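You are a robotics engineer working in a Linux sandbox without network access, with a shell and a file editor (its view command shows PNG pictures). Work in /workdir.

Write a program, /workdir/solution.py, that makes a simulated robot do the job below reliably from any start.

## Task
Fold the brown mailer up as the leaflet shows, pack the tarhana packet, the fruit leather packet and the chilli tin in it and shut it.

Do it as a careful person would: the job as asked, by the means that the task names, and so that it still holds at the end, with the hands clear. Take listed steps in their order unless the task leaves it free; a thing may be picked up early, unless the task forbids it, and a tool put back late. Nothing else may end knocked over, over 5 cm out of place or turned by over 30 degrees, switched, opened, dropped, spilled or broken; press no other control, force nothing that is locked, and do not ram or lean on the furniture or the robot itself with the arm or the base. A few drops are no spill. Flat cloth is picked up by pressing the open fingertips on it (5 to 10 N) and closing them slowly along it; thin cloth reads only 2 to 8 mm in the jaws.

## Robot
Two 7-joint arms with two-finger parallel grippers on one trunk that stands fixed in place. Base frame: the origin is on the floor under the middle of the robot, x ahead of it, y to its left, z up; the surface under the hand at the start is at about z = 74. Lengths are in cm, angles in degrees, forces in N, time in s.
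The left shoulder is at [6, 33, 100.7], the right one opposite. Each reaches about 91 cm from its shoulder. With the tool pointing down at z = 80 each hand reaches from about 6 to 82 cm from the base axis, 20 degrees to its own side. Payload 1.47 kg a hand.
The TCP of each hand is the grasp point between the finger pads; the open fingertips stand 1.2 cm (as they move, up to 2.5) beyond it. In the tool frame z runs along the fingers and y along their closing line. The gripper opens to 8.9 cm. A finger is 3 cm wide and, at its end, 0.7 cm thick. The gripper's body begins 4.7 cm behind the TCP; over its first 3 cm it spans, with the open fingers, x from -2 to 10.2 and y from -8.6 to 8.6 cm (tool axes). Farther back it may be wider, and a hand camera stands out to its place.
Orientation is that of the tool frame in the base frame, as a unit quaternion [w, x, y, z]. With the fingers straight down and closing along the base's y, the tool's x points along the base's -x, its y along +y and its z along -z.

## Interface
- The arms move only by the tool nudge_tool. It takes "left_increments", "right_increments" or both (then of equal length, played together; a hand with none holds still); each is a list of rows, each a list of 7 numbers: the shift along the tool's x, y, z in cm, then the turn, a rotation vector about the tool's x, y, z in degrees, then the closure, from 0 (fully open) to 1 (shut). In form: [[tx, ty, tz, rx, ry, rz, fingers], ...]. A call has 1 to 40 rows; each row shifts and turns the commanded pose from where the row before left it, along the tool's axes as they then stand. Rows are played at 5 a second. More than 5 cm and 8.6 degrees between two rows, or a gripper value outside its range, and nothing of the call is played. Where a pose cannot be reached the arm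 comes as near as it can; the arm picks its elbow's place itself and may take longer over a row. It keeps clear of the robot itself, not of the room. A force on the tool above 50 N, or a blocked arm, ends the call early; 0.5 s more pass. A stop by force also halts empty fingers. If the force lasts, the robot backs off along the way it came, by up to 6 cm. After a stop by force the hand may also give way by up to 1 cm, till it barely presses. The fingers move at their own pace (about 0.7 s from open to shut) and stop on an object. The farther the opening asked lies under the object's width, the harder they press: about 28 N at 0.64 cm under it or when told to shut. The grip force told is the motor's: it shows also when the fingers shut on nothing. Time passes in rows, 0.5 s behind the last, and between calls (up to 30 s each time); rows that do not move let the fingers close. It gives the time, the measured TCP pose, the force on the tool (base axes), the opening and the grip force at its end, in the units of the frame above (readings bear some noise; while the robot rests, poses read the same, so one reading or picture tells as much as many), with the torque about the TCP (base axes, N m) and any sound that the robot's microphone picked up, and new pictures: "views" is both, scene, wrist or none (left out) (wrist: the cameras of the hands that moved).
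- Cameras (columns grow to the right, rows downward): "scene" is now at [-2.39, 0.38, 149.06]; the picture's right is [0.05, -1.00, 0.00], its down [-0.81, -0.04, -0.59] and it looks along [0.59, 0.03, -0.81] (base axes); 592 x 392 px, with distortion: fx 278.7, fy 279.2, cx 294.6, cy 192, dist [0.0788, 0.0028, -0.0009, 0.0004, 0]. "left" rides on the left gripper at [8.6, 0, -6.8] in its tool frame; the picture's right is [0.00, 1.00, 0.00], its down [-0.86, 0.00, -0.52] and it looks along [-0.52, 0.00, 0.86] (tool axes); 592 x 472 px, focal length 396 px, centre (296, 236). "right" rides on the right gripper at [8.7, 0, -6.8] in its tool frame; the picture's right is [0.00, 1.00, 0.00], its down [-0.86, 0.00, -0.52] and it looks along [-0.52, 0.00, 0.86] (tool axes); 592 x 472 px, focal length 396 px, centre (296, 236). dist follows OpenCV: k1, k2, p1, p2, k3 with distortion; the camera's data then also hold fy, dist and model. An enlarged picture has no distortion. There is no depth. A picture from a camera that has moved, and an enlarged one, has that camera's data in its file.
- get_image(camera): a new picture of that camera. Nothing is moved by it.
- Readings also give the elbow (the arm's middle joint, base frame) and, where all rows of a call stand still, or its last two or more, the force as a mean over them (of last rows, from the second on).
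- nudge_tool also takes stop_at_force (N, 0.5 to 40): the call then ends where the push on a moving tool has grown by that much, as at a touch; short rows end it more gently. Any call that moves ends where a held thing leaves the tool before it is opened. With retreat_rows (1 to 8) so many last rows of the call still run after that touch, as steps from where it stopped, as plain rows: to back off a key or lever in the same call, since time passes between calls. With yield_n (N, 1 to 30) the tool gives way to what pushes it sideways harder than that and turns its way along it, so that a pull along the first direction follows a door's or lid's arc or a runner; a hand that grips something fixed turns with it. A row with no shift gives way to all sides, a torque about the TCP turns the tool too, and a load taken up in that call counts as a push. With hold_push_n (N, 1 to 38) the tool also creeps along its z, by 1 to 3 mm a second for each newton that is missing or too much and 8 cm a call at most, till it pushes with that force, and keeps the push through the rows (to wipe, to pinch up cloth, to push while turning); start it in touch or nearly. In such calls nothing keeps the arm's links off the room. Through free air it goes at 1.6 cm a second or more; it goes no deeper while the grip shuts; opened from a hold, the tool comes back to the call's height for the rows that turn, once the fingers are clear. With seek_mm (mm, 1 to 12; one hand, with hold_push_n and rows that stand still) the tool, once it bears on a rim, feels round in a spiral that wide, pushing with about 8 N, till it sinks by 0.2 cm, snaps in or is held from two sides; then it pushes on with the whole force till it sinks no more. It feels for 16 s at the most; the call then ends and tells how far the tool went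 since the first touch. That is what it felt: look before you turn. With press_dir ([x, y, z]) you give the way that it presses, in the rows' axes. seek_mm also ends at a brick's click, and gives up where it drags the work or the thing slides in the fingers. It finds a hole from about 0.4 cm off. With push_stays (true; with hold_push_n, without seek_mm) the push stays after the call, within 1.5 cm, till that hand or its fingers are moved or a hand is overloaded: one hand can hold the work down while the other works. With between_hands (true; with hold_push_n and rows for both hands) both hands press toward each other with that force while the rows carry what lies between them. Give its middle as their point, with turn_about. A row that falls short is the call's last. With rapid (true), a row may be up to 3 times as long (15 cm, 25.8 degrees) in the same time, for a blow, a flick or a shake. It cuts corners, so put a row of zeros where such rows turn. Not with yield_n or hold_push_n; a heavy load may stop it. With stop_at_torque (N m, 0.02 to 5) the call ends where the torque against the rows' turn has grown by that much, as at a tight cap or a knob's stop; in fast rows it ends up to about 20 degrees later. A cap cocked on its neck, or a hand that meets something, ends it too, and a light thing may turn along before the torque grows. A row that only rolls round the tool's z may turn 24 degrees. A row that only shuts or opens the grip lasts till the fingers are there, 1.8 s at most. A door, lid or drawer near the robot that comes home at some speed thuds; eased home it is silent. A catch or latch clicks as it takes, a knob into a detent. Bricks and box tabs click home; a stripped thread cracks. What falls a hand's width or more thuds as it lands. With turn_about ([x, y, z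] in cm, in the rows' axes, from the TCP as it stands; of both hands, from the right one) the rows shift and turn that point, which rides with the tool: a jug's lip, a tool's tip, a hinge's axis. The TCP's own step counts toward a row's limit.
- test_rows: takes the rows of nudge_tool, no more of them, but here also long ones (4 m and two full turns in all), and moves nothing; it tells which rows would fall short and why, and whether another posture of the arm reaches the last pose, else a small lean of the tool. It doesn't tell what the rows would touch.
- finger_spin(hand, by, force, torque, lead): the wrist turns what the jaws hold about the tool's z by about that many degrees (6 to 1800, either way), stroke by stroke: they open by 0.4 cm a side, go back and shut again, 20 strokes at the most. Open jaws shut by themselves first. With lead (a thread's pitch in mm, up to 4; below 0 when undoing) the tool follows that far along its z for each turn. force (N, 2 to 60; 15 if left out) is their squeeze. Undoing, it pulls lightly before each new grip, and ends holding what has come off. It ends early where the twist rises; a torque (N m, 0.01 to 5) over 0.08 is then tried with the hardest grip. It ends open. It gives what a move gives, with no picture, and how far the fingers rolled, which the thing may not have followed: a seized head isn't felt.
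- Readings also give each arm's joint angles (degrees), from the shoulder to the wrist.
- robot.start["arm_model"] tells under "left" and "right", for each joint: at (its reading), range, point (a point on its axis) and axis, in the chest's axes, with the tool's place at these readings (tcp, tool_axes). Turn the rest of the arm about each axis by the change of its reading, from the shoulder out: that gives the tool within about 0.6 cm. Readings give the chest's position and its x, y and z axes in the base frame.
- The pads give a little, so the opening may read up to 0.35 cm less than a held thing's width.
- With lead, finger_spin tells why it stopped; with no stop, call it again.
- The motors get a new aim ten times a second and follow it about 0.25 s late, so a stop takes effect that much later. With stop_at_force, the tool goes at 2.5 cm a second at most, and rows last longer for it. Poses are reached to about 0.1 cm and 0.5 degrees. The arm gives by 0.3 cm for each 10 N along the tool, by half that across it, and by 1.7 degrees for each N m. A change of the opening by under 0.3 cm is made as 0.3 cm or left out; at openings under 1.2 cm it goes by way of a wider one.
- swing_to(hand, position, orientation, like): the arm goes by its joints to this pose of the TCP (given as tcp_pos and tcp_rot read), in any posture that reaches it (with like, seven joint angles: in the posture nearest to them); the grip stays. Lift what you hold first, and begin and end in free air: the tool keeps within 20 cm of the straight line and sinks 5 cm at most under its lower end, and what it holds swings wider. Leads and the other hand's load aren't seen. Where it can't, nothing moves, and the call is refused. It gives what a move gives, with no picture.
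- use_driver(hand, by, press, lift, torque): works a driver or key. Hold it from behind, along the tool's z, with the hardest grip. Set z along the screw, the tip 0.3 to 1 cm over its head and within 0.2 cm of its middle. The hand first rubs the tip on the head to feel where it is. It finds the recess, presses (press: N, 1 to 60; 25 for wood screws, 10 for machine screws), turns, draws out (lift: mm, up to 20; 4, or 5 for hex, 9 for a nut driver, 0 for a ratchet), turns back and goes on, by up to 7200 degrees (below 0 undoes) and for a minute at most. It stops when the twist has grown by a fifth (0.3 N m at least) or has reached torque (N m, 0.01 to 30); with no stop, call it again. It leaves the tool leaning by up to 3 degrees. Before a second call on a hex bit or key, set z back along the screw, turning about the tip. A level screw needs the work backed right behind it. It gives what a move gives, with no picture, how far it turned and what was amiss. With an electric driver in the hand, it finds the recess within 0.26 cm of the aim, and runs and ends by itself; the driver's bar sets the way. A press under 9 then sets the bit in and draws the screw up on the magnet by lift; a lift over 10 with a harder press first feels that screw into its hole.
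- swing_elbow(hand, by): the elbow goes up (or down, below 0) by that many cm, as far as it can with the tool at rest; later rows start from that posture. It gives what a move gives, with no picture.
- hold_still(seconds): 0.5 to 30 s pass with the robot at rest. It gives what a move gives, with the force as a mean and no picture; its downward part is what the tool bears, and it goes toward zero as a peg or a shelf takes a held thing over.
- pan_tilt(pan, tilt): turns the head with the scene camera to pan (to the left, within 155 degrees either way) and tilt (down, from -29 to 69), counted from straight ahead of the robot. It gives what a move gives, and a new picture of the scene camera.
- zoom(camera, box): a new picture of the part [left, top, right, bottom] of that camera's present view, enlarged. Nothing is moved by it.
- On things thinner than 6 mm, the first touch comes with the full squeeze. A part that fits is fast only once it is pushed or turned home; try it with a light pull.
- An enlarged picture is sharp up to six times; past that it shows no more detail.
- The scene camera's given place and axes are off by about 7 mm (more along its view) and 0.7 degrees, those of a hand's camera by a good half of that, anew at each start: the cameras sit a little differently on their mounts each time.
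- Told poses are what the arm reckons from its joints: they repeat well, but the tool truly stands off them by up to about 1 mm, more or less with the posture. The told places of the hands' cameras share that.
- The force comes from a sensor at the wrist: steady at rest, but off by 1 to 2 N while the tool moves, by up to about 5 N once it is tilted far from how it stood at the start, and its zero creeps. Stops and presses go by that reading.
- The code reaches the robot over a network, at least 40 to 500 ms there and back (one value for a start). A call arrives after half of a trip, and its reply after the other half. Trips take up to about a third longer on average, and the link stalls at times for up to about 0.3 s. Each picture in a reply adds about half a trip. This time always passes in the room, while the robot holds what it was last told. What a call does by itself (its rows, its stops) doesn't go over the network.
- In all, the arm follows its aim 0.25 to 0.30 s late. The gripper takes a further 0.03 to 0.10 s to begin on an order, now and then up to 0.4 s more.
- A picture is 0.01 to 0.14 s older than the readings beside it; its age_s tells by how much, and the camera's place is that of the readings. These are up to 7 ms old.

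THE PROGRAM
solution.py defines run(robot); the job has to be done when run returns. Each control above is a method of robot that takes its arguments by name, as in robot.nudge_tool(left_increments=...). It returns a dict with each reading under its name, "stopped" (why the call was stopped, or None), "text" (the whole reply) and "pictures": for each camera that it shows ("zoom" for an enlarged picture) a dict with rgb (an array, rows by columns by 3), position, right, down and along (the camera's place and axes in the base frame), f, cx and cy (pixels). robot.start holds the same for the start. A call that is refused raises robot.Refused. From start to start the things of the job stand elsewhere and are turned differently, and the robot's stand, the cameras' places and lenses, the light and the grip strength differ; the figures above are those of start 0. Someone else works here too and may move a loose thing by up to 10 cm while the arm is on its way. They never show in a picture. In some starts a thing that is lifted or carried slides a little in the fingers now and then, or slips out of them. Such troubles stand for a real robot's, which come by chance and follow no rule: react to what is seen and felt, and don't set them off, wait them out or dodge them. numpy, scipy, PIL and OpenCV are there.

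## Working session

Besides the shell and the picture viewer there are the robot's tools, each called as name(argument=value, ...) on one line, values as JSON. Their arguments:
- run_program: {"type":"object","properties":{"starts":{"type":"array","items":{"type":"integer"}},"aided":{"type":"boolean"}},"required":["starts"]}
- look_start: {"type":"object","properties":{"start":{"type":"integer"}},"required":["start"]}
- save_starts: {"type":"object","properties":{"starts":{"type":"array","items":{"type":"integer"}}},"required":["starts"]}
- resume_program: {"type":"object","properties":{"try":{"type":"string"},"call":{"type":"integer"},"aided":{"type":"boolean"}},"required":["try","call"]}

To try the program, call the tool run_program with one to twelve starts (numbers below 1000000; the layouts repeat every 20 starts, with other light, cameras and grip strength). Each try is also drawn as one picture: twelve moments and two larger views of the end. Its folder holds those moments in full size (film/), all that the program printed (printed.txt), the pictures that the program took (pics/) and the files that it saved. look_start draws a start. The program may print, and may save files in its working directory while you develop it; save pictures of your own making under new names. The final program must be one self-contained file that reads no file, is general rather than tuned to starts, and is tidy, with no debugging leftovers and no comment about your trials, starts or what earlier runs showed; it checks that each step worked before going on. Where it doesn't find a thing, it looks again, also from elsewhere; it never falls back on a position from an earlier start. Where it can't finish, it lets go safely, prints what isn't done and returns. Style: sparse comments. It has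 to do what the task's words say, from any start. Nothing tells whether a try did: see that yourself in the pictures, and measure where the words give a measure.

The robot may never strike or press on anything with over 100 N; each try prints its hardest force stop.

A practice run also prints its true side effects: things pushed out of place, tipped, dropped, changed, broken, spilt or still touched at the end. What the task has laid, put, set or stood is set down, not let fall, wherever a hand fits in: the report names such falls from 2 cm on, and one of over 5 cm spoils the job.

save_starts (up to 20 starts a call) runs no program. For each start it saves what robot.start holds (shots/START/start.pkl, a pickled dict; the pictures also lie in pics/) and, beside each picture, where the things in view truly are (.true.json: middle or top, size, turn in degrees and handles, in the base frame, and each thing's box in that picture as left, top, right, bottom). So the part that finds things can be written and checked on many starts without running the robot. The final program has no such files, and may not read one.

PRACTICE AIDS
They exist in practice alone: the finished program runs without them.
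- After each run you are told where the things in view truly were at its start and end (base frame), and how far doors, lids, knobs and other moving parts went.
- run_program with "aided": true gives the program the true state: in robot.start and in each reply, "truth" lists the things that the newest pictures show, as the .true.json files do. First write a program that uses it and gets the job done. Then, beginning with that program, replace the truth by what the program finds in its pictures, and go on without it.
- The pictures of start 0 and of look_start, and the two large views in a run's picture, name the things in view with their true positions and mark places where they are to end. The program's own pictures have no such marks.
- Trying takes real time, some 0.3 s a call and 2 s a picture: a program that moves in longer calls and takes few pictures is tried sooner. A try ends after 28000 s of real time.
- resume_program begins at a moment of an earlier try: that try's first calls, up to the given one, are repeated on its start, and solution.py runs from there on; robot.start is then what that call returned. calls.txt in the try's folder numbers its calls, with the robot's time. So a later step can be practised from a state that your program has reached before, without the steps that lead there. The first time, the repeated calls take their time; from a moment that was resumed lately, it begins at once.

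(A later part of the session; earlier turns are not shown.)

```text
truly, parts that move: brown mailer left inner wall turns from 90 (shut) to 0 (open) degrees: 0 at the start, 0 to 109.3 on the way, 91.3 at the end; brown mailer left wall top turns from 90 (shut) to 0 (open) degrees: 0 at the start, 0 to 99.3 on the way, 87.9 at the end; brown mailer left outer wall turns from 90 (shut) to 0 (open) degrees: 0 at the start, -0.3 to 90.5 on the way, 89.5 at the end; brown mailer left front ear turns from 90 (shut) to 0 (open) degrees: -0 at the start, -7.1 to 152.6 on the way, 89.5 at the end; brown mailer left back ear turns from 90 (shut) to 0 (open) degrees: 0 at the start, -66.1 to 148 on the way, 89.5 at the end; brown mailer front wall turns from 90 (shut) to 0 (open) degrees: 0 at the start, 0 to 138 on the way, 89.1 at the end; brown mailer right front ear turns from 90 (shut) to 0 (open) degrees: -0 at the start, -7.1 to 154.6 on the way, 89.5 at the end; brown mailer left lid wing turns from 90 (shut) to 0 (open) degrees: 0 at the start, 0 to 154.9 on the way, 90.6 at the end
Trouble: the tarhana packet slipped out of the fingers
The mailer is folded, packed and shut.

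start 503: the program ran to its end; ended at 916 s after 427 calls; force stops 0; side effects: none; picture: runs/085_start503/film.png
truly, at the start (base frame, cm): brown mailer middle [43.7, 10.6, 74.1], turned -91.0 degrees; tarhana packet middle [72.2, 21.3, 75.4], turned -19.0 degrees; brown mailer inside top [44.1, 10.5, 74.3], turned -91.0 degrees; fruit leather packet middle [65.0, 40.7, 75.0], turned 21.0 degrees; chilli tin middle [40.7, -18.9, 75.5], turned 109.0 degrees; brown mailer right wall top middle [43.5, -4.6, 74.1], turned to 0.0 degrees (shut 90.0, open 0.0); brown mailer right outer wall middle [43.6, -1.5, 74.1], turned to 0.0 degrees (shut 90.0, open 0.0); brown mailer right inner wall middle [43.5, -7.7, 74.1], turned to 0.0 degrees (shut 90.0, open 0.0); brown mailer right back ear middle [52.3, -1.2, 74.1], turned to 0.0 degrees (shut 90.0, open 0.0); brown mailer right front ear middle [34.8, -1.1, 74.1], turned to -0.0 degrees (shut 90.0, open 0.0); brown mailer back wall middle [52.6, 10.5, 74.1], turned to -0.0 degrees (shut 90.0, open 0.0); brown mailer right lid wing middle [61.4, 0.2, 74.1], turned to 0.0 degrees (shut 90.0, open 0.0); brown mailer left inner wall middle [43.9, 28.8, 74.1], turned to 0.0 degrees (shut 90.0, open 0.0); brown mailer front wall middle [34.8, 10.6, 74.1], turned to 0.0 degrees (shut 90.0, open 0.0); brown mailer left wall top middle [43.8, 25.7, 74.1], turned to 0.0 degrees (shut 90.0, open 0.0); brown mailer left outer wall middle [43.8, 22.7, 74.1], turned to 0.0 degrees (shut 90.0, open 0.0)
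truly, at the end (base frame, cm): brown mailer middle [42.9, -0.1, 74.1], turned -95.0 degrees; fruit leather packet middle [43.8, 2.1, 78.1], turned 174.0 degrees; brown mailer right wall top middle [42.0, -9.1, 79.7], turned to 88.6 degrees (shut 90.0, open 0.0); brown mailer right outer wall middle [42.0, -9.4, 76.9], turned to 89.5 degrees (shut 90.0, open 0.0); brown mailer right lid wing middle [42.1, -8.2, 77.4], turned to 92.9 degrees (shut 90.0, open 0.0); brown mailer right inner wall middle [42.1, -8.7, 77.0], turned to 90.6 degrees (shut 90.0, open 0.0); brown mailer right front ear middle [38.6, -8.8, 76.8], turned to 89.5 degrees (shut 90.0, open 0.0); brown mailer left wall top middle [43.8, 8.8, 79.7], turned to 87.5 degrees (shut 90.0, open 0.0); brown mailer lid middle [42.9, -0.1, 79.4], turned to 91.0 degrees (shut 90.0, open 0.0); brown mailer left front ear middle [40.3, 9.2, 76.8], turned to 89.5 degrees (shut 90.0, open 0.0); brown mailer left outer wall middle [43.8, 9.2, 76.9], turned to 89.5 degrees (shut 90.0, open 0.0); brown mailer left lid wing middle [43.6, 8.0, 77.4], turned to 90.0 degrees (shut 90.0, open 0.0); brown mailer left inner wall middle [43.7, 8.5, 77.0], turned to 91.7 degrees (shut 90.0, open 0.0); brown mailer back wall middle [49.0, -0.7, 76.9], turned to 91.2 degrees (shut 90.0, open 0.0); brown mailer tuck flap middle [37.0, 0.4, 76.8], turned to 88.6 degrees (shut 90.0, open 0.0); brown mailer front wall middle [36.7, 0.5, 76.9], turned to 89.2 degrees (shut 90.0, open 0.0)
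truly, parts that move: brown mailer right wall top turns from 90 (shut) to 0 (open) degrees: 0 at the start, 0 to 98.5 on the way, 88.6 at the end; brown mailer right outer wall turns from 90 (shut) to 0 (open) degrees: 0 at the start, 0 to 90.4 on the way, 89.5 at the end; brown mailer right inner wall turns from 90 (shut) to 0 (open) degrees: 0 at the start, 0 to 109.2 on the way, 90.6 at the end; brown mailer right back ear turns from 90 (shut) to 0 (open) degrees: 0 at the start, -62.5 to 151.5 on the way, 89.5 at the end; brown mailer right front ear turns from 90 (shut) to 0 (open) degrees: -0 at the start, -6.3 to 151.3 on the way, 89.5 at the end; brown mailer back wall turns from 90 (shut) to 0 (open) degrees: -0 at the start, -0 to 157.4 on the way, 91.2 at the end; brown mailer right lid wing turns from 90 (shut) to 0 (open) degrees: 0 at the start, 0 to 159.1 on the way, 92.9 at the end; brown mailer left inner wall turns from 90 (shut) to 0 (open) degrees: 0 at the start, 0 to 108.9 on the way, 91.7 at the end
The mailer is folded, packed and shut.

start 504: the program ran to its end; ended at 1145 s after 506 calls; force stops 0; side effects: none; picture: runs/085_start504/film.png
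truly, at the start (base frame, cm): brown mailer middle [57.4, 4.9, 74.1], turned 171.0 degrees; tarhana packet middle [51.7, 36.6, 75.4], turned -52.0 degrees; brown mailer inside top [57.4, 4.5, 74.3], turned 171.0 degrees; fruit leather packet middle [80.2, 19.6, 75.0], turned 71.0 degrees; chilli tin middle [67.1, -29.4, 75.5], turned -154.0 degrees; brown mailer right front ear middle [47.2, 15.4, 74.1], turned to -0.0 degrees (shut 90.0, open 0.0); brown mailer front wall middle [58.8, 13.7, 74.1], turned to 0.0 degrees (shut 90.0, open 0.0); brown mailer right lid wing middle [44.6, -11.1, 74.1], turned to 0.0 degrees (shut 90.0, open 0.0); brown mailer right outer wall middle [45.5, 6.8, 74.1], turned to 0.0 degrees (shut 90.0, open 0.0); brown mailer right wall top middle [42.4, 7.2, 74.1], turned to 0.0 degrees (shut 90.0, open 0.0); brown mailer tuck flap middle [53.4, -20.8, 74.1], turned to -0.0 degrees (shut 90.0, open 0.0); brown mailer right inner wall middle [39.4, 7.7, 74.1], turned to 0.0 degrees (shut 90.0, open 0.0); brown mailer lid middle [54.7, -12.5, 74.1], turned to -0.0 degrees (shut 90.0, open 0.0); brown mailer right back ear middle [44.5, -2.0, 74.1], turned to 0.0 degrees (shut 90.0, open 0.0); brown mailer back wall middle [56.1, -3.9, 74.1], turned to -0.0 degrees (shut 90.0, open 0.0); brown mailer left front ear middle [70.3, 11.8, 74.1], turned to -0.0 degrees (shut 90.0, open 0.0)
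truly, at the end (base frame, cm): brown mailer middle [46.4, 0.0, 74.1], turned -90.0 degrees; fruit leather packet middle [47.1, 2.2, 78.1], turned -180.0 degrees; brown mailer right wall top middle [46.4, -9.1, 79.7], turned to 88.3 degrees (shut 90.0, open 0.0); brown mailer right outer wall middle [46.4, -9.4, 76.9], turned to 89.5 degrees (shut 90.0, open 0.0); brown mailer right lid wing middle [46.4, -8.2, 77.4], turned to 90.1 degrees (shut 90.0, open 0.0); brown mailer right inner wall middle [46.4, -8.7, 77.0], turned to 91.0 degrees (shut 90.0, open 0.0); brown mailer right front ear middle [43.0, -9.1, 76.8], turned to 89.5 degrees (shut 90.0, open 0.0); brown mailer left wall top middle [46.5, 9.0, 79.7], turned to 88.0 degrees (shut 90.0, open 0.0); brown mailer lid middle [46.5, 0.0, 79.4], turned to 90.9 degrees (shut 90.0, open 0.0); brown mailer left outer wall middle [46.5, 9.3, 76.9], turned to 89.5 degrees (shut 90.0, open 0.0); brown mailer left front ear middle [43.0, 9.0, 76.8], turned to 89.5 degrees (shut 90.0, open 0.0); brown mailer left lid wing middle [46.4, 8.1, 77.4], turned to 91.1 degrees (shut 90.0, open 0.0); brown mailer left inner wall middle [46.5, 8.6, 77.0], turned to 91.2 degrees (shut 90.0, open 0.0); brown mailer back wall middle [52.5, -0.1, 76.9], turned to 91.3 degrees (shut 90.0, open 0.0); brown mailer tuck flap middle [40.6, 0.0, 76.8], turned to 88.6 degrees (shut 90.0, open 0.0); brown mailer front wall middle [40.3, 0.0, 76.9], turned to 89.2 degrees (shut 90.0, open 0.0)
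truly, parts that move: brown mailer right front ear turns from 90 (shut) to 0 (open) degrees: -0 at the start, -4.3 to 154.3 on the way, 89.5 at the end; brown mailer front wall turns from 90 (shut) to 0 (open) degrees: 0 at the start, 0 to 136.7 on the way, 89.2 at the end; brown mailer right lid wing turns from 90 (shut) to 0 (open) degrees: 0 at the start, 0 to 155.3 on the way, 90.1 at the end; brown mailer right outer wall turns from 90 (shut) to 0 (open) degrees: 0 at the start, 0 to 90.4 on the way, 89.5 at the end; brown mailer right wall top turns from 90 (shut) to 0 (open) degrees: 0 at the start, 0 to 99 on the way, 88.3 at the end; brown mailer tuck flap turns from 90 (shut) to 0 (open) degrees: -0 at the start, -0.7 to 107.9 on the way, 88.6 at the end; brown mailer right inner wall turns from 90 (shut) to 0 (open) degrees: 0 at the start, 0 to 108.7 on the way, 91 at the end; brown mailer lid turns from 90 (shut) to 0 (open) degrees: -0 at the start, -37.2 to 90.9 on the way, 90.9 at the end
Trouble: the fruit leather packet slipped out of the fingers
The mailer is folded, packed and shut.

start 505: the program ran to its end; ended at 957 s after 494 calls; force stops 0; side effects: none; picture: runs/085_start505/film.png
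truly, at the start (base frame, cm): brown mailer middle [55.4, 12.1, 74.1], turned 161.0 degrees; tarhana packet middle [66.3, 29.1, 75.4], turned -170.0 degrees; brown mailer inside top [55.3, 11.7, 74.3], turned 161.0 degrees; fruit leather packet middle [52.9, 33.0, 75.0], turned 127.0 degrees; chilli tin middle [55.4, -36.2, 75.5], turned -146.0 degrees; brown mailer right front ear middle [47.2, 24.2, 74.1], turned to -0.0 degrees (shut 90.0, open 0.0); brown mailer right lid wing middle [39.8, -1.3, 74.1], turned to 0.0 degrees (shut 90.0, open 0.0); brown mailer tuck flap middle [46.8, -12.5, 74.1], turned to -0.0 degrees (shut 90.0, open 0.0); brown mailer lid middle [49.5, -4.6, 74.1], turned to -0.0 degrees (shut 90.0, open 0.0); brown mailer right back ear middle [41.4, 7.7, 74.1], turned to 0.0 degrees (shut 90.0, open 0.0); brown mailer right wall top middle [41.1, 17.1, 74.1], turned to 0.0 degrees (shut 90.0, open 0.0); brown mailer right outer wall middle [44.0, 16.1, 74.1], turned to -0.0 degrees (shut 90.0, open 0.0); brown mailer right inner wall middle [38.2, 18.1, 74.1], turned to 0.0 degrees (shut 90.0, open 0.0); brown mailer front wall middle [58.3, 20.4, 74.1], turned to 0.0 degrees (shut 90.0, open 0.0); brown mailer back wall middle [52.4, 3.7, 74.1], turned to -0.0 degrees (shut 90.0, open 0.0); brown mailer left lid wing middle [59.1, -8.1, 74.1], turned to 0.0 degrees (shut 90.0, open 0.0)
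truly, at the end (base frame, cm): brown mailer middle [46.1, 0.3, 74.1], turned -91.0 degrees; fruit leather packet middle [47.0, 2.4, 78.1], turned -1.0 degrees; brown mailer right wall top middle [46.0, -8.8, 79.7], turned to 86.5 degrees (shut 90.0, open 0.0); brown mailer right outer wall middle [46.0, -9.1, 76.9], turned to 89.5 degrees (shut 90.0, open 0.0); brown mailer right lid wing middle [45.9, -7.9, 77.4], turned to 91.2 degrees (shut 90.0, open 0.0); brown mailer right inner wall middle [46.0, -8.4, 77.0], turned to 92.8 degrees (shut 90.0, open 0.0); brown mailer right front ear middle [42.5, -8.7, 76.8], turned to 89.5 degrees (shut 90.0, open 0.0); brown mailer left wall top middle [46.2, 9.3, 79.6], turned to 91.6 degrees (shut 90.0, open 0.0); brown mailer lid middle [46.1, 0.3, 79.4], turned to 90.9 degrees (shut 90.0, open 0.0); brown mailer left outer wall middle [46.2, 9.6, 76.9], turned to 89.5 degrees (shut 90.0, open 0.0); brown mailer left front ear middle [42.7, 9.3, 76.8], turned to 89.5 degrees (shut 90.0, open 0.0); brown mailer left lid wing middle [46.1, 8.4, 77.4], turned to 91.2 degrees (shut 90.0, open 0.0); brown mailer left inner wall middle [46.2, 8.9, 76.9], turned to 87.7 degrees (shut 90.0, open 0.0); brown mailer back wall middle [52.2, 0.2, 76.9], turned to 91.3 degrees (shut 90.0, open 0.0); brown mailer tuck flap middle [40.2, 0.3, 76.8], turned to 88.6 degrees (shut 90.0, open 0.0); brown mailer front wall middle [39.9, 0.3, 76.9], turned to 89.2 degrees (shut 90.0, open 0.0)
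truly, parts that move: brown mailer right front ear turns from 90 (shut) to 0 (open) degrees: -0 at the start, -8.9 to 150.4 on the way, 89.5 at the end; brown mailer right lid wing turns from 90 (shut) to 0 (open) degrees: 0 at the start, 0 to 156.5 on the way, 91.2 at the end; brown mailer tuck flap turns from 90 (shut) to 0 (open) degrees: -0 at the start, -0.2 to 109 on the way, 88.6 at the end; brown mailer lid turns from 90 (shut) to 0 (open) degrees: -0 at the start, -37.9 to 90.9 on the way, 90.9 at the end; brown mailer right back ear turns from 90 (shut) to 0 (open) degrees: 0 at the start, -66.1 to 152.7 on the way, 89.5 at the end; brown mailer right wall top turns from 90 (shut) to 0 (open) degrees: 0 at the start, 0 to 98.8 on the way, 86.5 at the end; brown mailer right outer wall turns from 90 (shut) to 0 (open) degrees: -0 at the start, -0 to 90.4 on the way, 89.5 at the end; brown mailer right inner wall turns from 90 (shut) to 0 (open) degrees: 0 at the start, 0 to 109.5 on the way, 92.8 at the end
Trouble: the tarhana packet slipped out of the fingers
The mailer is folded, packed and shut.

start 506: the program ran to its end; ended at 927 s after 450 calls; force stops 0; side effects: none; picture: runs/085_start506/film.png
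truly, at the start (base frame, cm): brown mailer middle [49.6, 2.1, 74.1], turned -106.0 degrees; tarhana packet middle [49.9, 43.1, 75.4], turned 4.0 degrees; brown mailer inside top [50.0, 2.0, 74.3], turned -106.0 degrees; fruit leather packet middle [59.8, 35.4, 75.0], turned -165.0 degrees; chilli tin middle [54.5, -29.2, 75.5], turned -11.0 degrees; brown mailer right inner wall middle [44.7, -15.4, 74.1], turned to 0.0 degrees (shut 90.0, open 0.0); brown mailer right wall top middle [45.5, -12.5, 74.1], turned to 0.0 degrees (shut 90.0, open 0.0); brown mailer right outer wall middle [46.3, -9.5, 74.1], turned to 0.0 degrees (shut 90.0, open 0.0); brown mailer right front ear middle [38.0, -6.8, 74.1], turned to -0.0 degrees (shut 90.0, open 0.0); brown mailer right back ear middle [54.9, -11.5, 74.1], turned to 0.0 degrees (shut 90.0, open 0.0); brown mailer left inner wall middle [54.5, 19.7, 74.1], turned to 0.0 degrees (shut 90.0, open 0.0); brown mailer left wall top middle [53.6, 16.8, 74.1], turned to 0.0 degrees (shut 90.0, open 0.0); brown mailer front wall middle [41.0, 4.5, 74.1], turned to 0.0 degrees (shut 90.0, open 0.0); brown mailer left front ear middle [44.3, 15.8, 74.1], turned to -0.0 degrees (shut 90.0, open 0.0); brown mailer back wall middle [58.2, -0.2, 74.1], turned to -0.0 degrees (shut 90.0, open 0.0); brown mailer right lid wing middle [64.0, -12.5, 74.1], turned to 0.0 degrees (shut 90.0, open 0.0)
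truly, at the end (base frame, cm): brown mailer middle [45.7, -0.2, 74.1], turned -95.0 degrees; fruit leather packet middle [46.6, 2.2, 78.1], turned -5.0 degrees; brown mailer right wall top middle [44.9, -9.2, 79.7], turned to 86.6 degrees (shut 90.0, open 0.0); brown mailer right outer wall middle [44.9, -9.5, 76.9], turned to 89.5 degrees (shut 90.0, open 0.0); brown mailer right lid wing middle [44.9, -8.3, 77.4], turned to 90.4 degrees (shut 90.0, open 0.0); brown mailer right inner wall middle [44.9, -8.8, 77.0], turned to 92.6 degrees (shut 90.0, open 0.0); brown mailer right front ear middle [41.4, -8.9, 76.8], turned to 89.5 degrees (shut 90.0, open 0.0); brown mailer left wall top middle [46.5, 8.8, 79.7], turned to 88.1 degrees (shut 90.0, open 0.0); brown mailer lid middle [45.7, -0.2, 79.4], turned to 91.0 degrees (shut 90.0, open 0.0); brown mailer left front ear middle [43.0, 9.1, 76.8], turned to 89.5 degrees (shut 90.0, open 0.0); brown mailer left outer wall middle [46.5, 9.1, 76.9], turned to 89.5 degrees (shut 90.0, open 0.0); brown mailer left lid wing middle [46.3, 7.9, 77.4], turned to 92.7 degrees (shut 90.0, open 0.0); brown mailer left inner wall middle [46.4, 8.4, 77.0], turned to 91.2 degrees (shut 90.0, open 0.0); brown mailer back wall middle [51.7, -0.7, 76.9], turned to 91.2 degrees (shut 90.0, open 0.0); brown mailer tuck flap middle [39.8, 0.3, 76.8], turned to 88.5 degrees (shut 90.0, open 0.0); brown mailer front wall middle [39.5, 0.3, 76.9], turned to 89.2 degrees (shut 90.0, open 0.0)
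truly, parts that move: brown mailer right inner wall turns from 90 (shut) to 0 (open) degrees: 0 at the start, 0 to 109.1 on the way, 92.6 at the end; brown mailer right wall top turns from 90 (shut) to 0 (open) degrees: 0 at the start, 0 to 98.7 on the way, 86.6 at the end; brown mailer right outer wall turns from 90 (shut) to 0 (open) degrees: 0 at the start, 0 to 90.4 on the way, 89.5 at the end; brown mailer right front ear turns from 90 (shut) to 0 (open) degrees: -0 at the start, -7.4 to 151.3 on the way, 89.5 at the end; brown mailer right back ear turns from 90 (shut) to 0 (open) degrees: 0 at the start, -62.2 to 154 on the way, 89.5 at the end; brown mailer left inner wall turns from 90 (shut) to 0 (open) degrees: 0 at the start, 0 to 108.3 on the way, 91.2 at the end; brown mailer left wall top turns from 90 (shut) to 0 (open) degrees: 0 at the start, 0 to 98.6 on the way, 88.1 at the end; brown mailer front wall turns from 90 (shut) to 0 (open) degrees: 0 at the start, 0 to 138.2 on the way, 89.2 at the end
The mailer is folded, packed and shut.

start 507: the program ran to its end; ended at 978 s after 499 calls; force stops 0; side effects: none; picture: runs/085_start507/film.png
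truly, at the start (base frame, cm): brown mailer middle [65.5, 9.0, 74.1], turned 30.0 degrees; tarhana packet middle [45.3, 45.0, 75.4], turned 83.0 degrees; brown mailer inside top [65.3, 9.4, 74.3], turned 30.0 degrees; fruit leather packet middle [74.9, 36.5, 75.0], turned 79.0 degrees; chilli tin middle [52.6, -13.7, 75.5], turned -124.0 degrees; brown mailer tuck flap middle [52.6, 31.6, 74.1], turned to -0.0 degrees (shut 90.0, open 0.0); brown mailer lid middle [56.8, 24.4, 74.1], turned to 0.0 degrees (shut 90.0, open 0.0); brown mailer left lid wing middle [47.8, 19.5, 74.1], turned to 0.0 degrees (shut 90.0, open 0.0); brown mailer right lid wing middle [65.6, 29.5, 74.1], turned to 0.0 degrees (shut 90.0, open 0.0); brown mailer left inner wall middle [49.6, 0.0, 74.1], turned to 0.0 degrees (shut 90.0, open 0.0); brown mailer back wall middle [61.1, 16.8, 74.1], turned to -0.0 degrees (shut 90.0, open 0.0); brown mailer left wall top middle [52.3, 1.5, 74.1], turned to 0.0 degrees (shut 90.0, open 0.0); brown mailer left front ear middle [59.6, -4.4, 74.1], turned to -0.0 degrees (shut 90.0, open 0.0); brown mailer left back ear middle [51.0, 10.9, 74.1], turned to 0.0 degrees (shut 90.0, open 0.0); brown mailer left outer wall middle [54.9, 3.0, 74.1], turned to 0.0 degrees (shut 90.0, open 0.0); brown mailer right back ear middle [71.3, 22.4, 74.1], turned to 0.0 degrees (shut 90.0, open 0.0)
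truly, at the end (base frame, cm): brown mailer middle [46.0, 0.1, 74.1], turned -91.0 degrees; fruit leather packet middle [46.8, 2.3, 78.1], turned 178.0 degrees; brown mailer right wall top middle [45.7, -8.9, 79.7], turned to 88.7 degrees (shut 90.0, open 0.0); brown mailer right outer wall middle [45.7, -9.2, 76.9], turned to 89.5 degrees (shut 90.0, open 0.0); brown mailer right lid wing middle [45.7, -8.0, 77.4], turned to 91.7 degrees (shut 90.0, open 0.0); brown mailer right inner wall middle [45.8, -8.5, 77.0], turned to 90.5 degrees (shut 90.0, open 0.0); brown mailer right front ear middle [42.3, -8.8, 76.8], turned to 89.5 degrees (shut 90.0, open 0.0); brown mailer left wall top middle [46.2, 9.1, 79.7], turned to 87.8 degrees (shut 90.0, open 0.0); brown mailer lid middle [46.0, 0.1, 79.4], turned to 90.9 degrees (shut 90.0, open 0.0); brown mailer left outer wall middle [46.2, 9.5, 76.9], turned to 89.5 degrees (shut 90.0, open 0.0); brown mailer left front ear middle [42.7, 9.2, 76.8], turned to 89.5 degrees (shut 90.0, open 0.0); brown mailer left lid wing middle [46.1, 8.2, 77.4], turned to 91.9 degrees (shut 90.0, open 0.0); brown mailer left inner wall middle [46.2, 8.8, 77.0], turned to 91.4 degrees (shut 90.0, open 0.0); brown mailer back wall middle [52.1, 0.0, 76.9], turned to 91.2 degrees (shut 90.0, open 0.0); brown mailer tuck flap middle [40.1, 0.3, 76.8], turned to 88.6 degrees (shut 90.0, open 0.0); brown mailer front wall middle [39.8, 0.3, 76.9], turned to 89.2 degrees (shut 90.0, open 0.0)
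truly, parts that move: brown mailer tuck flap turns from 90 (shut) to 0 (open) degrees: -0 at the start, -1.3 to 108.4 on the way, 88.6 at the end; brown mailer lid turns from 90 (shut) to 0 (open) degrees: 0 at the start, -37.4 to 90.9 on the way, 90.9 at the end; brown mailer left lid wing turns from 90 (shut) to 0 (open) degrees: 0 at the start, 0 to 157.4 on the way, 91.9 at the end; brown mailer right lid wing turns from 90 (shut) to 0 (open) degrees: 0 at the start, 0 to 157.3 on the way, 91.7 at the end; brown mailer left inner wall turns from 90 (shut) to 0 (open) degrees: 0 at the start, 0 to 107.1 on the way, 91.4 at the end; brown mailer back wall turns from 90 (shut) to 0 (open) degrees: -0 at the start, -0 to 158.5 on the way, 91.2 at the end; brown mailer left wall top turns from 90 (shut) to 0 (open) degrees: 0 at the start, 0 to 98.6 on the way, 87.8 at the end; brown mailer left front ear turns from 90 (shut) to 0 (open) degrees: -0 at the start, -4.6 to 154.3 on the way, 89.5 at the end
The mailer is folded, packed and shut.

start 510: the program ran to its end; ended at 1055 s after 530 calls; force stops 0; side effects: none; picture: runs/085_start510/film.png
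truly, at the start (base frame, cm): brown mailer middle [69.1, -6.6, 74.1], turned 120.0 degrees; tarhana packet middle [48.2, 31.5, 75.4], turned -71.0 degrees; brown mailer inside top [68.8, -6.8, 74.3], turned 120.0 degrees; fruit leather packet middle [70.7, 34.9, 75.0], turned 178.0 degrees; chilli tin middle [60.0, -33.3, 75.5], turned -8.0 degrees; brown mailer tuck flap middle [46.5, -19.5, 74.1], turned to -0.0 degrees (shut 90.0, open 0.0); brown mailer lid middle [53.8, -15.3, 74.1], turned to -0.0 degrees (shut 90.0, open 0.0); brown mailer right lid wing middle [48.6, -6.5, 74.1], turned to 0.0 degrees (shut 90.0, open 0.0); brown mailer left lid wing middle [58.7, -24.3, 74.1], turned to 0.0 degrees (shut 90.0, open 0.0); brown mailer back wall middle [61.4, -11.0, 74.1], turned to -0.0 degrees (shut 90.0, open 0.0); brown mailer right back ear middle [55.7, -0.7, 74.1], turned to 0.0 degrees (shut 90.0, open 0.0); brown mailer right inner wall middle [60.1, 9.3, 74.1], turned to 0.0 degrees (shut 90.0, open 0.0); brown mailer left back ear middle [67.3, -21.1, 74.1], turned to 0.0 degrees (shut 90.0, open 0.0); brown mailer right wall top middle [61.6, 6.6, 74.1], turned to 0.0 degrees (shut 90.0, open 0.0); brown mailer right outer wall middle [63.1, 3.9, 74.1], turned to 0.0 degrees (shut 90.0, open 0.0); brown mailer left outer wall middle [75.1, -17.1, 74.1], turned to 0.0 degrees (shut 90.0, open 0.0)
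truly, at the end (base frame, cm): brown mailer middle [46.1, 0.1, 74.1], turned -90.0 degrees; fruit leather packet middle [46.8, 2.4, 78.1], turned 0.0 degrees; brown mailer right wall top middle [46.2, -8.9, 79.7], turned to 87.4 degrees (shut 90.0, open 0.0); brown mailer right outer wall middle [46.2, -9.2, 76.9], turned to 89.5 degrees (shut 90.0, open 0.0); brown mailer right lid wing middle [46.1, -8.0, 77.4], turned to 91.0 degrees (shut 90.0, open 0.0); brown mailer right inner wall middle [46.2, -8.5, 77.0], turned to 91.9 degrees (shut 90.0, open 0.0); brown mailer right front ear middle [42.7, -8.9, 76.8], turned to 89.5 degrees (shut 90.0, open 0.0); brown mailer left wall top middle [46.1, 9.2, 79.7], turned to 89.4 degrees (shut 90.0, open 0.0); brown mailer lid middle [46.2, 0.1, 79.4], turned to 91.0 degrees (shut 90.0, open 0.0); brown mailer left outer wall middle [46.1, 9.5, 76.9], turned to 89.5 degrees (shut 90.0, open 0.0); brown mailer left front ear middle [42.6, 9.1, 76.8], turned to 89.5 degrees (shut 90.0, open 0.0); brown mailer left lid wing middle [46.1, 8.3, 77.4], turned to 90.4 degrees (shut 90.0, open 0.0); brown mailer left inner wall middle [46.1, 8.8, 77.0], turned to 89.8 degrees (shut 90.0, open 0.0); brown mailer back wall middle [52.2, 0.2, 76.9], turned to 91.2 degrees (shut 90.0, open 0.0); brown mailer tuck flap middle [40.3, 0.1, 76.8], turned to 88.6 degrees (shut 90.0, open 0.0); brown mailer front wall middle [40.0, 0.1, 76.9], turned to 89.2 degrees (shut 90.0, open 0.0)
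truly, parts that move: brown mailer tuck flap turns from 90 (shut) to 0 (open) degrees: -0 at the start, -1.1 to 107.7 on the way, 88.6 at the end; brown mailer lid turns from 90 (shut) to 0 (open) degrees: -0 at the start, -37.3 to 91 on the way, 91 at the end; brown mailer right lid wing turns from 90 (shut) to 0 (open) degrees: 0 at the start, 0 to 157 on the way, 91 at the end; brown mailer left lid wing turns from 90 (shut) to 0 (open) degrees: 0 at the start, 0 to 155.1 on the way, 90.4 at the end; brown mailer back wall turns from 90 (shut) to 0 (open) degrees: -0 at the start, -0 to 157.8 on the way, 91.2 at the end; brown mailer right back ear turns from 90 (shut) to 0 (open) degrees: 0 at the start, -63.9 to 152.2 on the way, 89.5 at the end; brown mailer right inner wall turns from 90 (shut) to 0 (open) degrees: 0 at the start, 0 to 109.8 on the way, 91.9 at the end; brown mailer left back ear turns from 90 (shut) to 0 (open) degrees: 0 at the start, -63.9 to 147.9 on the way, 89.5 at the end
The mailer is folded, packed and shut.

start 518: the program ran to its end; ended at 930 s after 455 calls; force stops 0; side effects: none; picture: runs/085_start518/film.png
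truly, at the start (base frame, cm): brown mailer middle [51.5, -13.1, 74.1], turned -105.0 degrees; tarhana packet middle [62.7, 30.6, 75.4], turned -21.0 degrees; brown mailer inside top [51.9, -13.2, 74.3], turned -105.0 degrees; fruit leather packet middle [68.8, 8.5, 75.0], turned 23.0 degrees; chilli tin middle [64.9, -38.6, 75.5], turned 152.0 degrees; brown mailer right wall top middle [47.6, -27.8, 74.1], turned to 0.0 degrees (shut 90.0, open 0.0); brown mailer right inner wall middle [46.9, -30.7, 74.1], turned to 0.0 degrees (shut 90.0, open 0.0); brown mailer right front ear middle [40.0, -22.2, 74.1], turned to -0.0 degrees (shut 90.0, open 0.0); brown mailer right outer wall middle [48.4, -24.8, 74.1], turned to 0.0 degrees (shut 90.0, open 0.0); brown mailer right back ear middle [57.0, -26.7, 74.1], turned to 0.0 degrees (shut 90.0, open 0.0); brown mailer front wall middle [42.9, -10.8, 74.1], turned to 0.0 degrees (shut 90.0, open 0.0); brown mailer left front ear middle [46.0, 0.5, 74.1], turned to -0.0 degrees (shut 90.0, open 0.0); brown mailer left inner wall middle [56.2, 4.5, 74.1], turned to 0.0 degrees (shut 90.0, open 0.0); brown mailer left wall top middle [55.4, 1.6, 74.1], turned to 0.0 degrees (shut 90.0, open 0.0); brown mailer back wall middle [60.1, -15.4, 74.1], turned to -0.0 degrees (shut 90.0, open 0.0); brown mailer left outer wall middle [54.6, -1.4, 74.1], turned to 0.0 degrees (shut 90.0, open 0.0)
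truly, at the end (base frame, cm): brown mailer middle [45.6, -0.1, 74.1], turned -94.0 degrees; fruit leather packet middle [46.7, 2.2, 78.1], turned 176.0 degrees; brown mailer right wall top middle [44.9, -9.1, 79.7], turned to 88.5 degrees (shut 90.0, open 0.0); brown mailer right outer wall middle [44.9, -9.4, 76.9], turned to 89.5 degrees (shut 90.0, open 0.0); brown mailer right lid wing middle [44.9, -8.2, 77.4], turned to 90.5 degrees (shut 90.0, open 0.0); brown mailer right inner wall middle [45.0, -8.7, 77.0], turned to 90.8 degrees (shut 90.0, open 0.0); brown mailer right front ear middle [41.5, -8.8, 76.8], turned to 89.5 degrees (shut 90.0, open 0.0); brown mailer left wall top middle [46.3, 8.9, 79.7], turned to 87.6 degrees (shut 90.0, open 0.0); brown mailer lid middle [45.6, -0.1, 79.4], turned to 91.0 degrees (shut 90.0, open 0.0); brown mailer left front ear middle [42.8, 9.2, 76.8], turned to 89.5 degrees (shut 90.0, open 0.0); brown mailer left outer wall middle [46.3, 9.2, 76.9], turned to 89.5 degrees (shut 90.0, open 0.0); brown mailer left lid wing middle [46.1, 8.0, 77.4], turned to 91.4 degrees (shut 90.0, open 0.0); brown mailer left inner wall middle [46.2, 8.5, 77.0], turned to 91.7 degrees (shut 90.0, open 0.0); brown mailer back wall middle [51.7, -0.5, 76.9], turned to 91.2 degrees (shut 90.0, open 0.0); brown mailer tuck flap middle [39.7, 0.4, 76.8], turned to 88.6 degrees (shut 90.0, open 0.0); brown mailer front wall middle [39.4, 0.4, 76.9], turned to 89.2 degrees (shut 90.0, open 0.0)
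truly, parts that move: brown mailer right wall top turns from 90 (shut) to 0 (open) degrees: 0 at the start, 0 to 98.6 on the way, 88.5 at the end; brown mailer right inner wall turns from 90 (shut) to 0 (open) degrees: 0 at the start, 0 to 105.5 on the way, 90.8 at the end; brown mailer right front ear turns from 90 (shut) to 0 (open) degrees: -0 at the start, -6.1 to 152.7 on the way, 89.5 at the end; brown mailer right outer wall turns from 90 (shut) to 0 (open) degrees: 0 at the start, 0 to 90.5 on the way, 89.5 at the end; brown mailer right back ear turns from 90 (shut) to 0 (open) degrees: 0 at the start, -66.8 to 155.9 on the way, 89.5 at the end; brown mailer front wall turns from 90 (shut) to 0 (open) degrees: 0 at the start, 0 to 137.5 on the way, 89.2 at the end; brown mailer left front ear turns from 90 (shut) to 0 (open) degrees: -0 at the start, -6.1 to 152.9 on the way, 89.5 at the end; brown mailer left inner wall turns from 90 (shut) to 0 (open) degrees: 0 at the start, 0 to 109.3 on the way, 91.7 at the end
The mailer is folded, packed and shut.

start 508: the program ran to its end; ended at 1003 s after 457 calls; force stops 0; side effects: none; picture: runs/085_start508/film.png
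truly, at the start (base frame, cm): brown mailer middle [55.0, 6.4, 74.1], turned 138.0 degrees; tarhana packet middle [50.7, 37.3, 75.4], turned 120.0 degrees; brown mailer inside top [54.7, 6.1, 74.3], turned 138.0 degrees; fruit leather packet middle [67.9, 26.2, 75.0], turned -11.0 degrees; chilli tin middle [52.3, -30.0, 75.5], turned -174.0 degrees; brown mailer left lid wing middle [50.7, -13.7, 74.1], turned to 0.0 degrees (shut 90.0, open 0.0); brown mailer left back ear middle [57.9, -7.9, 74.1], turned to 0.0 degrees (shut 90.0, open 0.0); brown mailer lid middle [43.2, -6.7, 74.1], turned to -0.0 degrees (shut 90.0, open 0.0); brown mailer back wall middle [49.1, -0.2, 74.1], turned to -0.0 degrees (shut 90.0, open 0.0); brown mailer tuck flap middle [37.6, -13.0, 74.1], turned to -0.0 degrees (shut 90.0, open 0.0); brown mailer left outer wall middle [64.0, -1.7, 74.1], turned to 0.0 degrees (shut 90.0, open 0.0); brown mailer left wall top middle [66.3, -3.7, 74.1], turned to 0.0 degrees (shut 90.0, open 0.0); brown mailer right inner wall middle [41.5, 18.6, 74.1], turned to 0.0 degrees (shut 90.0, open 0.0); brown mailer right lid wing middle [35.5, 0.0, 74.1], turned to 0.0 degrees (shut 90.0, open 0.0); brown mailer left inner wall middle [68.6, -5.8, 74.1], turned to 0.0 degrees (shut 90.0, open 0.0); brown mailer right wall top middle [43.7, 16.6, 74.1], turned to 0.0 degrees (shut 90.0, open 0.0)
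truly, at the end (base frame, cm): brown mailer middle [46.1, 0.3, 74.1], turned -91.0 degrees; fruit leather packet middle [47.1, 2.6, 78.1], turned 179.0 degrees; brown mailer right wall top middle [45.9, -8.8, 79.7], turned to 88.6 degrees (shut 90.0, open 0.0); brown mailer right outer wall middle [45.9, -9.1, 76.9], turned to 89.5 degrees (shut 90.0, open 0.0); brown mailer right lid wing middle [45.9, -7.9, 77.4], turned to 92.0 degrees (shut 90.0, open 0.0); brown mailer right inner wall middle [45.9, -8.4, 77.0], turned to 90.6 degrees (shut 90.0, open 0.0); brown mailer right front ear middle [42.5, -8.7, 76.8], turned to 89.5 degrees (shut 90.0, open 0.0); brown mailer left wall top middle [46.2, 9.3, 79.7], turned to 89.2 degrees (shut 90.0, open 0.0); brown mailer lid middle [46.1, 0.3, 79.4], turned to 91.0 degrees (shut 90.0, open 0.0); brown mailer left outer wall middle [46.2, 9.6, 76.9], turned to 89.5 degrees (shut 90.0, open 0.0); brown mailer left front ear middle [42.8, 9.3, 76.8], turned to 89.5 degrees (shut 90.0, open 0.0); brown mailer left lid wing middle [46.2, 8.4, 77.4], turned to 91.6 degrees (shut 90.0, open 0.0); brown mailer left inner wall middle [46.2, 8.9, 77.0], turned to 90.0 degrees (shut 90.0, open 0.0); brown mailer back wall middle [52.2, 0.2, 76.9], turned to 91.2 degrees (shut 90.0, open 0.0); brown mailer tuck flap middle [40.2, 0.4, 76.8], turned to 88.5 degrees (shut 90.0, open 0.0); brown mailer front wall middle [39.9, 0.4, 76.9], turned to 89.2 degrees (shut 90.0, open 0.0)
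truly, parts that move: brown mailer left lid wing turns from 90 (shut) to 0 (open) degrees: 0 at the start, 0 to 156.5 on the way, 91.6 at the end; brown mailer left back ear turns from 90 (shut) to 0 (open) degrees: 0 at the start, -65.7 to 151 on the way, 89.5 at the end; brown mailer lid turns from 90 (shut) to 0 (open) degrees: -0 at the start, -36.9 to 91 on the way, 91 at the end; brown mailer back wall turns from 90 (shut) to 0 (open) degrees: -0 at the start, -0 to 158.4 on the way, 91.2 at the end; brown mailer tuck flap turns from 90 (shut) to 0 (open) degrees: -0 at the start, -0.9 to 107 on the way, 88.5 at the end; brown mailer left outer wall turns from 90 (shut) to 0 (open) degrees: 0 at the start, -0.1 to 90.5 on the way, 89.5 at the end; brown mailer left wall top turns from 90 (shut) to 0 (open) degrees: 0 at the start, 0 to 98.6 on the way, 89.2 at the end; brown mailer right inner wall turns from 90 (shut) to 0 (open) degrees: 0 at the start, 0 to 108.7 on the way, 90.6 at the end
The mailer is folded, packed and shut.

start 509: the program ran to its end; ended at 1026 s after 461 calls; force stops 0; side effects: none; picture: runs/085_start509/film.png
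truly, at the start (base frame, cm): brown mailer middle [46.3, -6.0, 74.1], turned -75.0 degrees; tarhana packet middle [51.0, 23.7, 75.4], turned 28.0 degrees; brown mailer inside top [46.7, -5.9, 74.3], turned -75.0 degrees; fruit leather packet middle [73.5, 17.0, 75.0], turned 143.0 degrees; chilli tin middle [64.3, -34.0, 75.5], turned 50.0 degrees; brown mailer left inner wall middle [41.5, 11.6, 74.1], turned to 0.0 degrees (shut 90.0, open 0.0); brown mailer left wall top middle [42.3, 8.6, 74.1], turned to 0.0 degrees (shut 90.0, open 0.0); brown mailer right front ear middle [40.9, -19.6, 74.1], turned to -0.0 degrees (shut 90.0, open 0.0); brown mailer left back ear middle [51.7, 7.6, 74.1], turned to 0.0 degrees (shut 90.0, open 0.0); brown mailer right outer wall middle [49.4, -17.7, 74.1], turned to 0.0 degrees (shut 90.0, open 0.0); brown mailer right wall top middle [50.2, -20.7, 74.1], turned to 0.0 degrees (shut 90.0, open 0.0); brown mailer left outer wall middle [43.1, 5.7, 74.1], turned to 0.0 degrees (shut 90.0, open 0.0); brown mailer front wall middle [37.7, -8.3, 74.1], turned to 0.0 degrees (shut 90.0, open 0.0); brown mailer right inner wall middle [51.0, -23.6, 74.1], turned to 0.0 degrees (shut 90.0, open 0.0); brown mailer left lid wing middle [60.8, 8.5, 74.1], turned to 0.0 degrees (shut 90.0, open 0.0); brown mailer right back ear middle [57.8, -15.1, 74.1], turned to 0.0 degrees (shut 90.0, open 0.0)
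truly, at the end (base frame, cm): brown mailer middle [43.7, 0.0, 74.1], turned -91.0 degrees; fruit leather packet middle [44.7, 2.5, 78.1], turned 0.0 degrees; brown mailer right wall top middle [43.6, -9.1, 79.6], turned to 91.2 degrees (shut 90.0, open 0.0); brown mailer right outer wall middle [43.6, -9.4, 76.9], turned to 89.5 degrees (shut 90.0, open 0.0); brown mailer right lid wing middle [43.6, -8.2, 77.4], turned to 91.1 degrees (shut 90.0, open 0.0); brown mailer right inner wall middle [43.6, -8.7, 76.9], turned to 88.1 degrees (shut 90.0, open 0.0); brown mailer right front ear middle [40.2, -9.0, 76.8], turned to 89.5 degrees (shut 90.0, open 0.0); brown mailer left wall top middle [43.8, 9.0, 79.7], turned to 86.6 degrees (shut 90.0, open 0.0); brown mailer lid middle [43.8, 0.0, 79.4], turned to 90.9 degrees (shut 90.0, open 0.0); brown mailer left outer wall middle [43.8, 9.3, 76.9], turned to 89.5 degrees (shut 90.0, open 0.0); brown mailer left front ear middle [40.4, 9.0, 76.8], turned to 89.5 degrees (shut 90.0, open 0.0); brown mailer left lid wing middle [43.8, 8.1, 77.4], turned to 90.8 degrees (shut 90.0, open 0.0); brown mailer left inner wall middle [43.8, 8.6, 77.0], turned to 92.6 degrees (shut 90.0, open 0.0); brown mailer back wall middle [49.8, -0.1, 76.9], turned to 91.2 degrees (shut 90.0, open 0.0); brown mailer tuck flap middle [37.8, 0.0, 76.8], turned to 88.6 degrees (shut 90.0, open 0.0); brown mailer front wall middle [37.5, 0.0, 76.9], turned to 89.2 degrees (shut 90.0, open 0.0)
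truly, parts that move: brown mailer left inner wall turns from 90 (shut) to 0 (open) degrees: 0 at the start, 0 to 108.8 on the way, 92.6 at the end; brown mailer left wall top turns from 90 (shut) to 0 (open) degrees: 0 at the start, 0 to 98.4 on the way, 86.6 at the end; brown mailer right front ear turns from 90 (shut) to 0 (open) degrees: -0 at the start, -12.4 to 153.3 on the way, 89.5 at the end; brown mailer left back ear turns from 90 (shut) to 0 (open) degrees: 0 at the start, -65.2 to 148.8 on the way, 89.5 at the end; brown mailer right outer wall turns from 90 (shut) to 0 (open) degrees: 0 at the start, 0 to 90.4 on the way, 89.5 at the end; brown mailer right wall top turns from 90 (shut) to 0 (open) degrees: 0 at the start, -0.1 to 98.3 on the way, 91.2 at the end; brown mailer left outer wall turns from 90 (shut) to 0 (open) degrees: 0 at the start, -0.1 to 90.5 on the way, 89.5 at the end; brown mailer front wall turns from 90 (shut) to 0 (open) degrees: 0 at the start, 0 to 140.6 on the way, 89.2 at the end
The mailer is folded, packed and shut.
```

View /workdir/runs/085_start500/film.png

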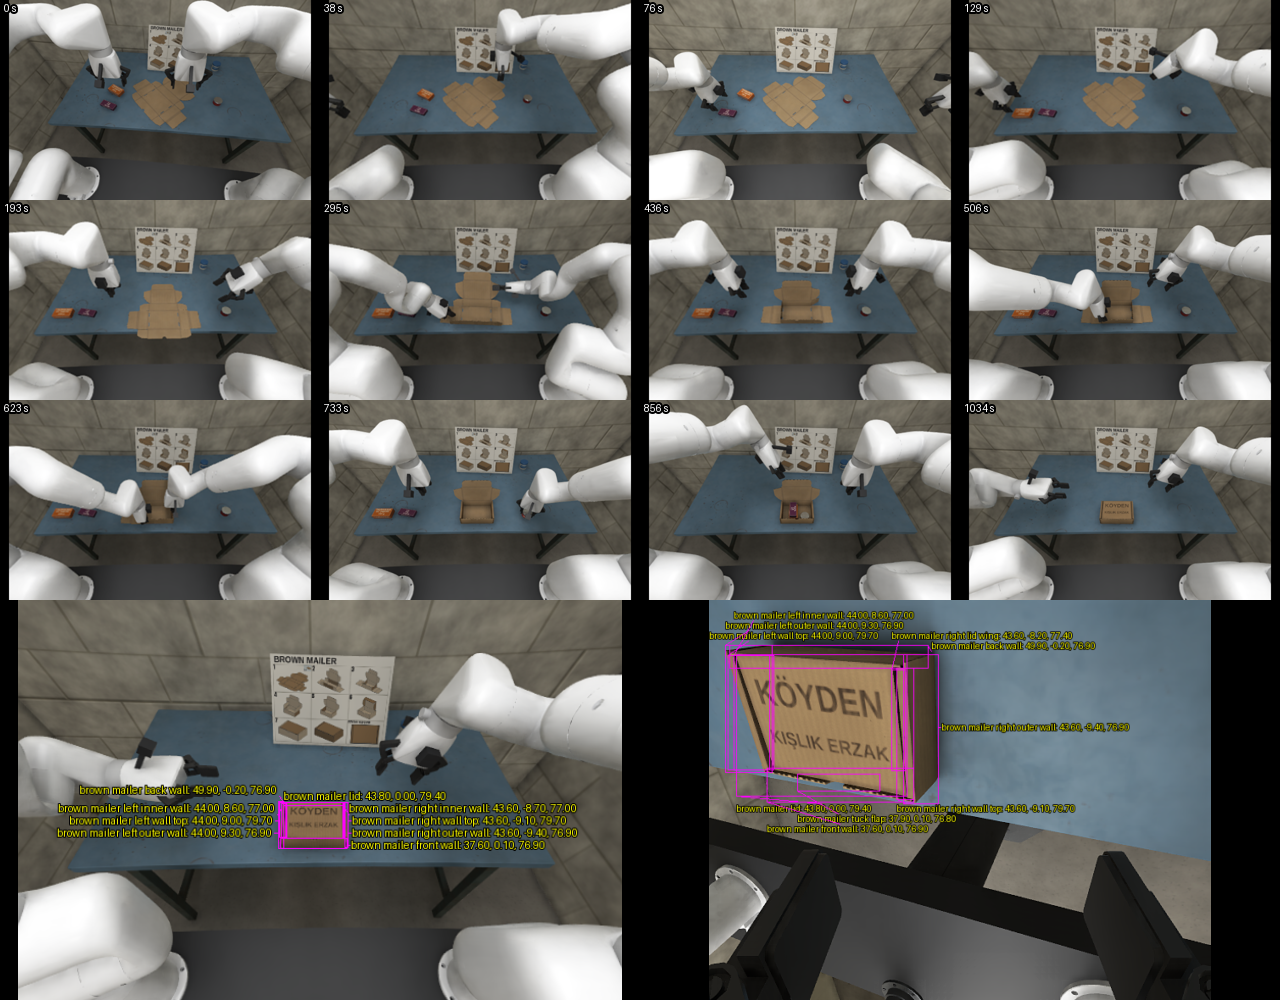

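```bash
cd /workdir; ls runs/085_start500; cat runs/085_start500/printed.txt; grep -n -i "limit\|stop" runs/085_start500/calls.txt | grep -v stop_at_force | head; head -5 runs/085_start500/calls.txt
```

```text
calls.txt
film
film.png
pics
printed.txt
solution.py
Trouble: the left hand stopped: stopped in row 3 (left hand): the force on the tool passed its limit at 50 N (the readings are from after the stop); the commanded pose is now the measured one
The mailer is folded, packed and shut.
1 3.3 s swing_to
2 6.3 s swing_to
3 7.6 s pan_tilt
4 8.0 s get_image
5 9.2 s zoom
```

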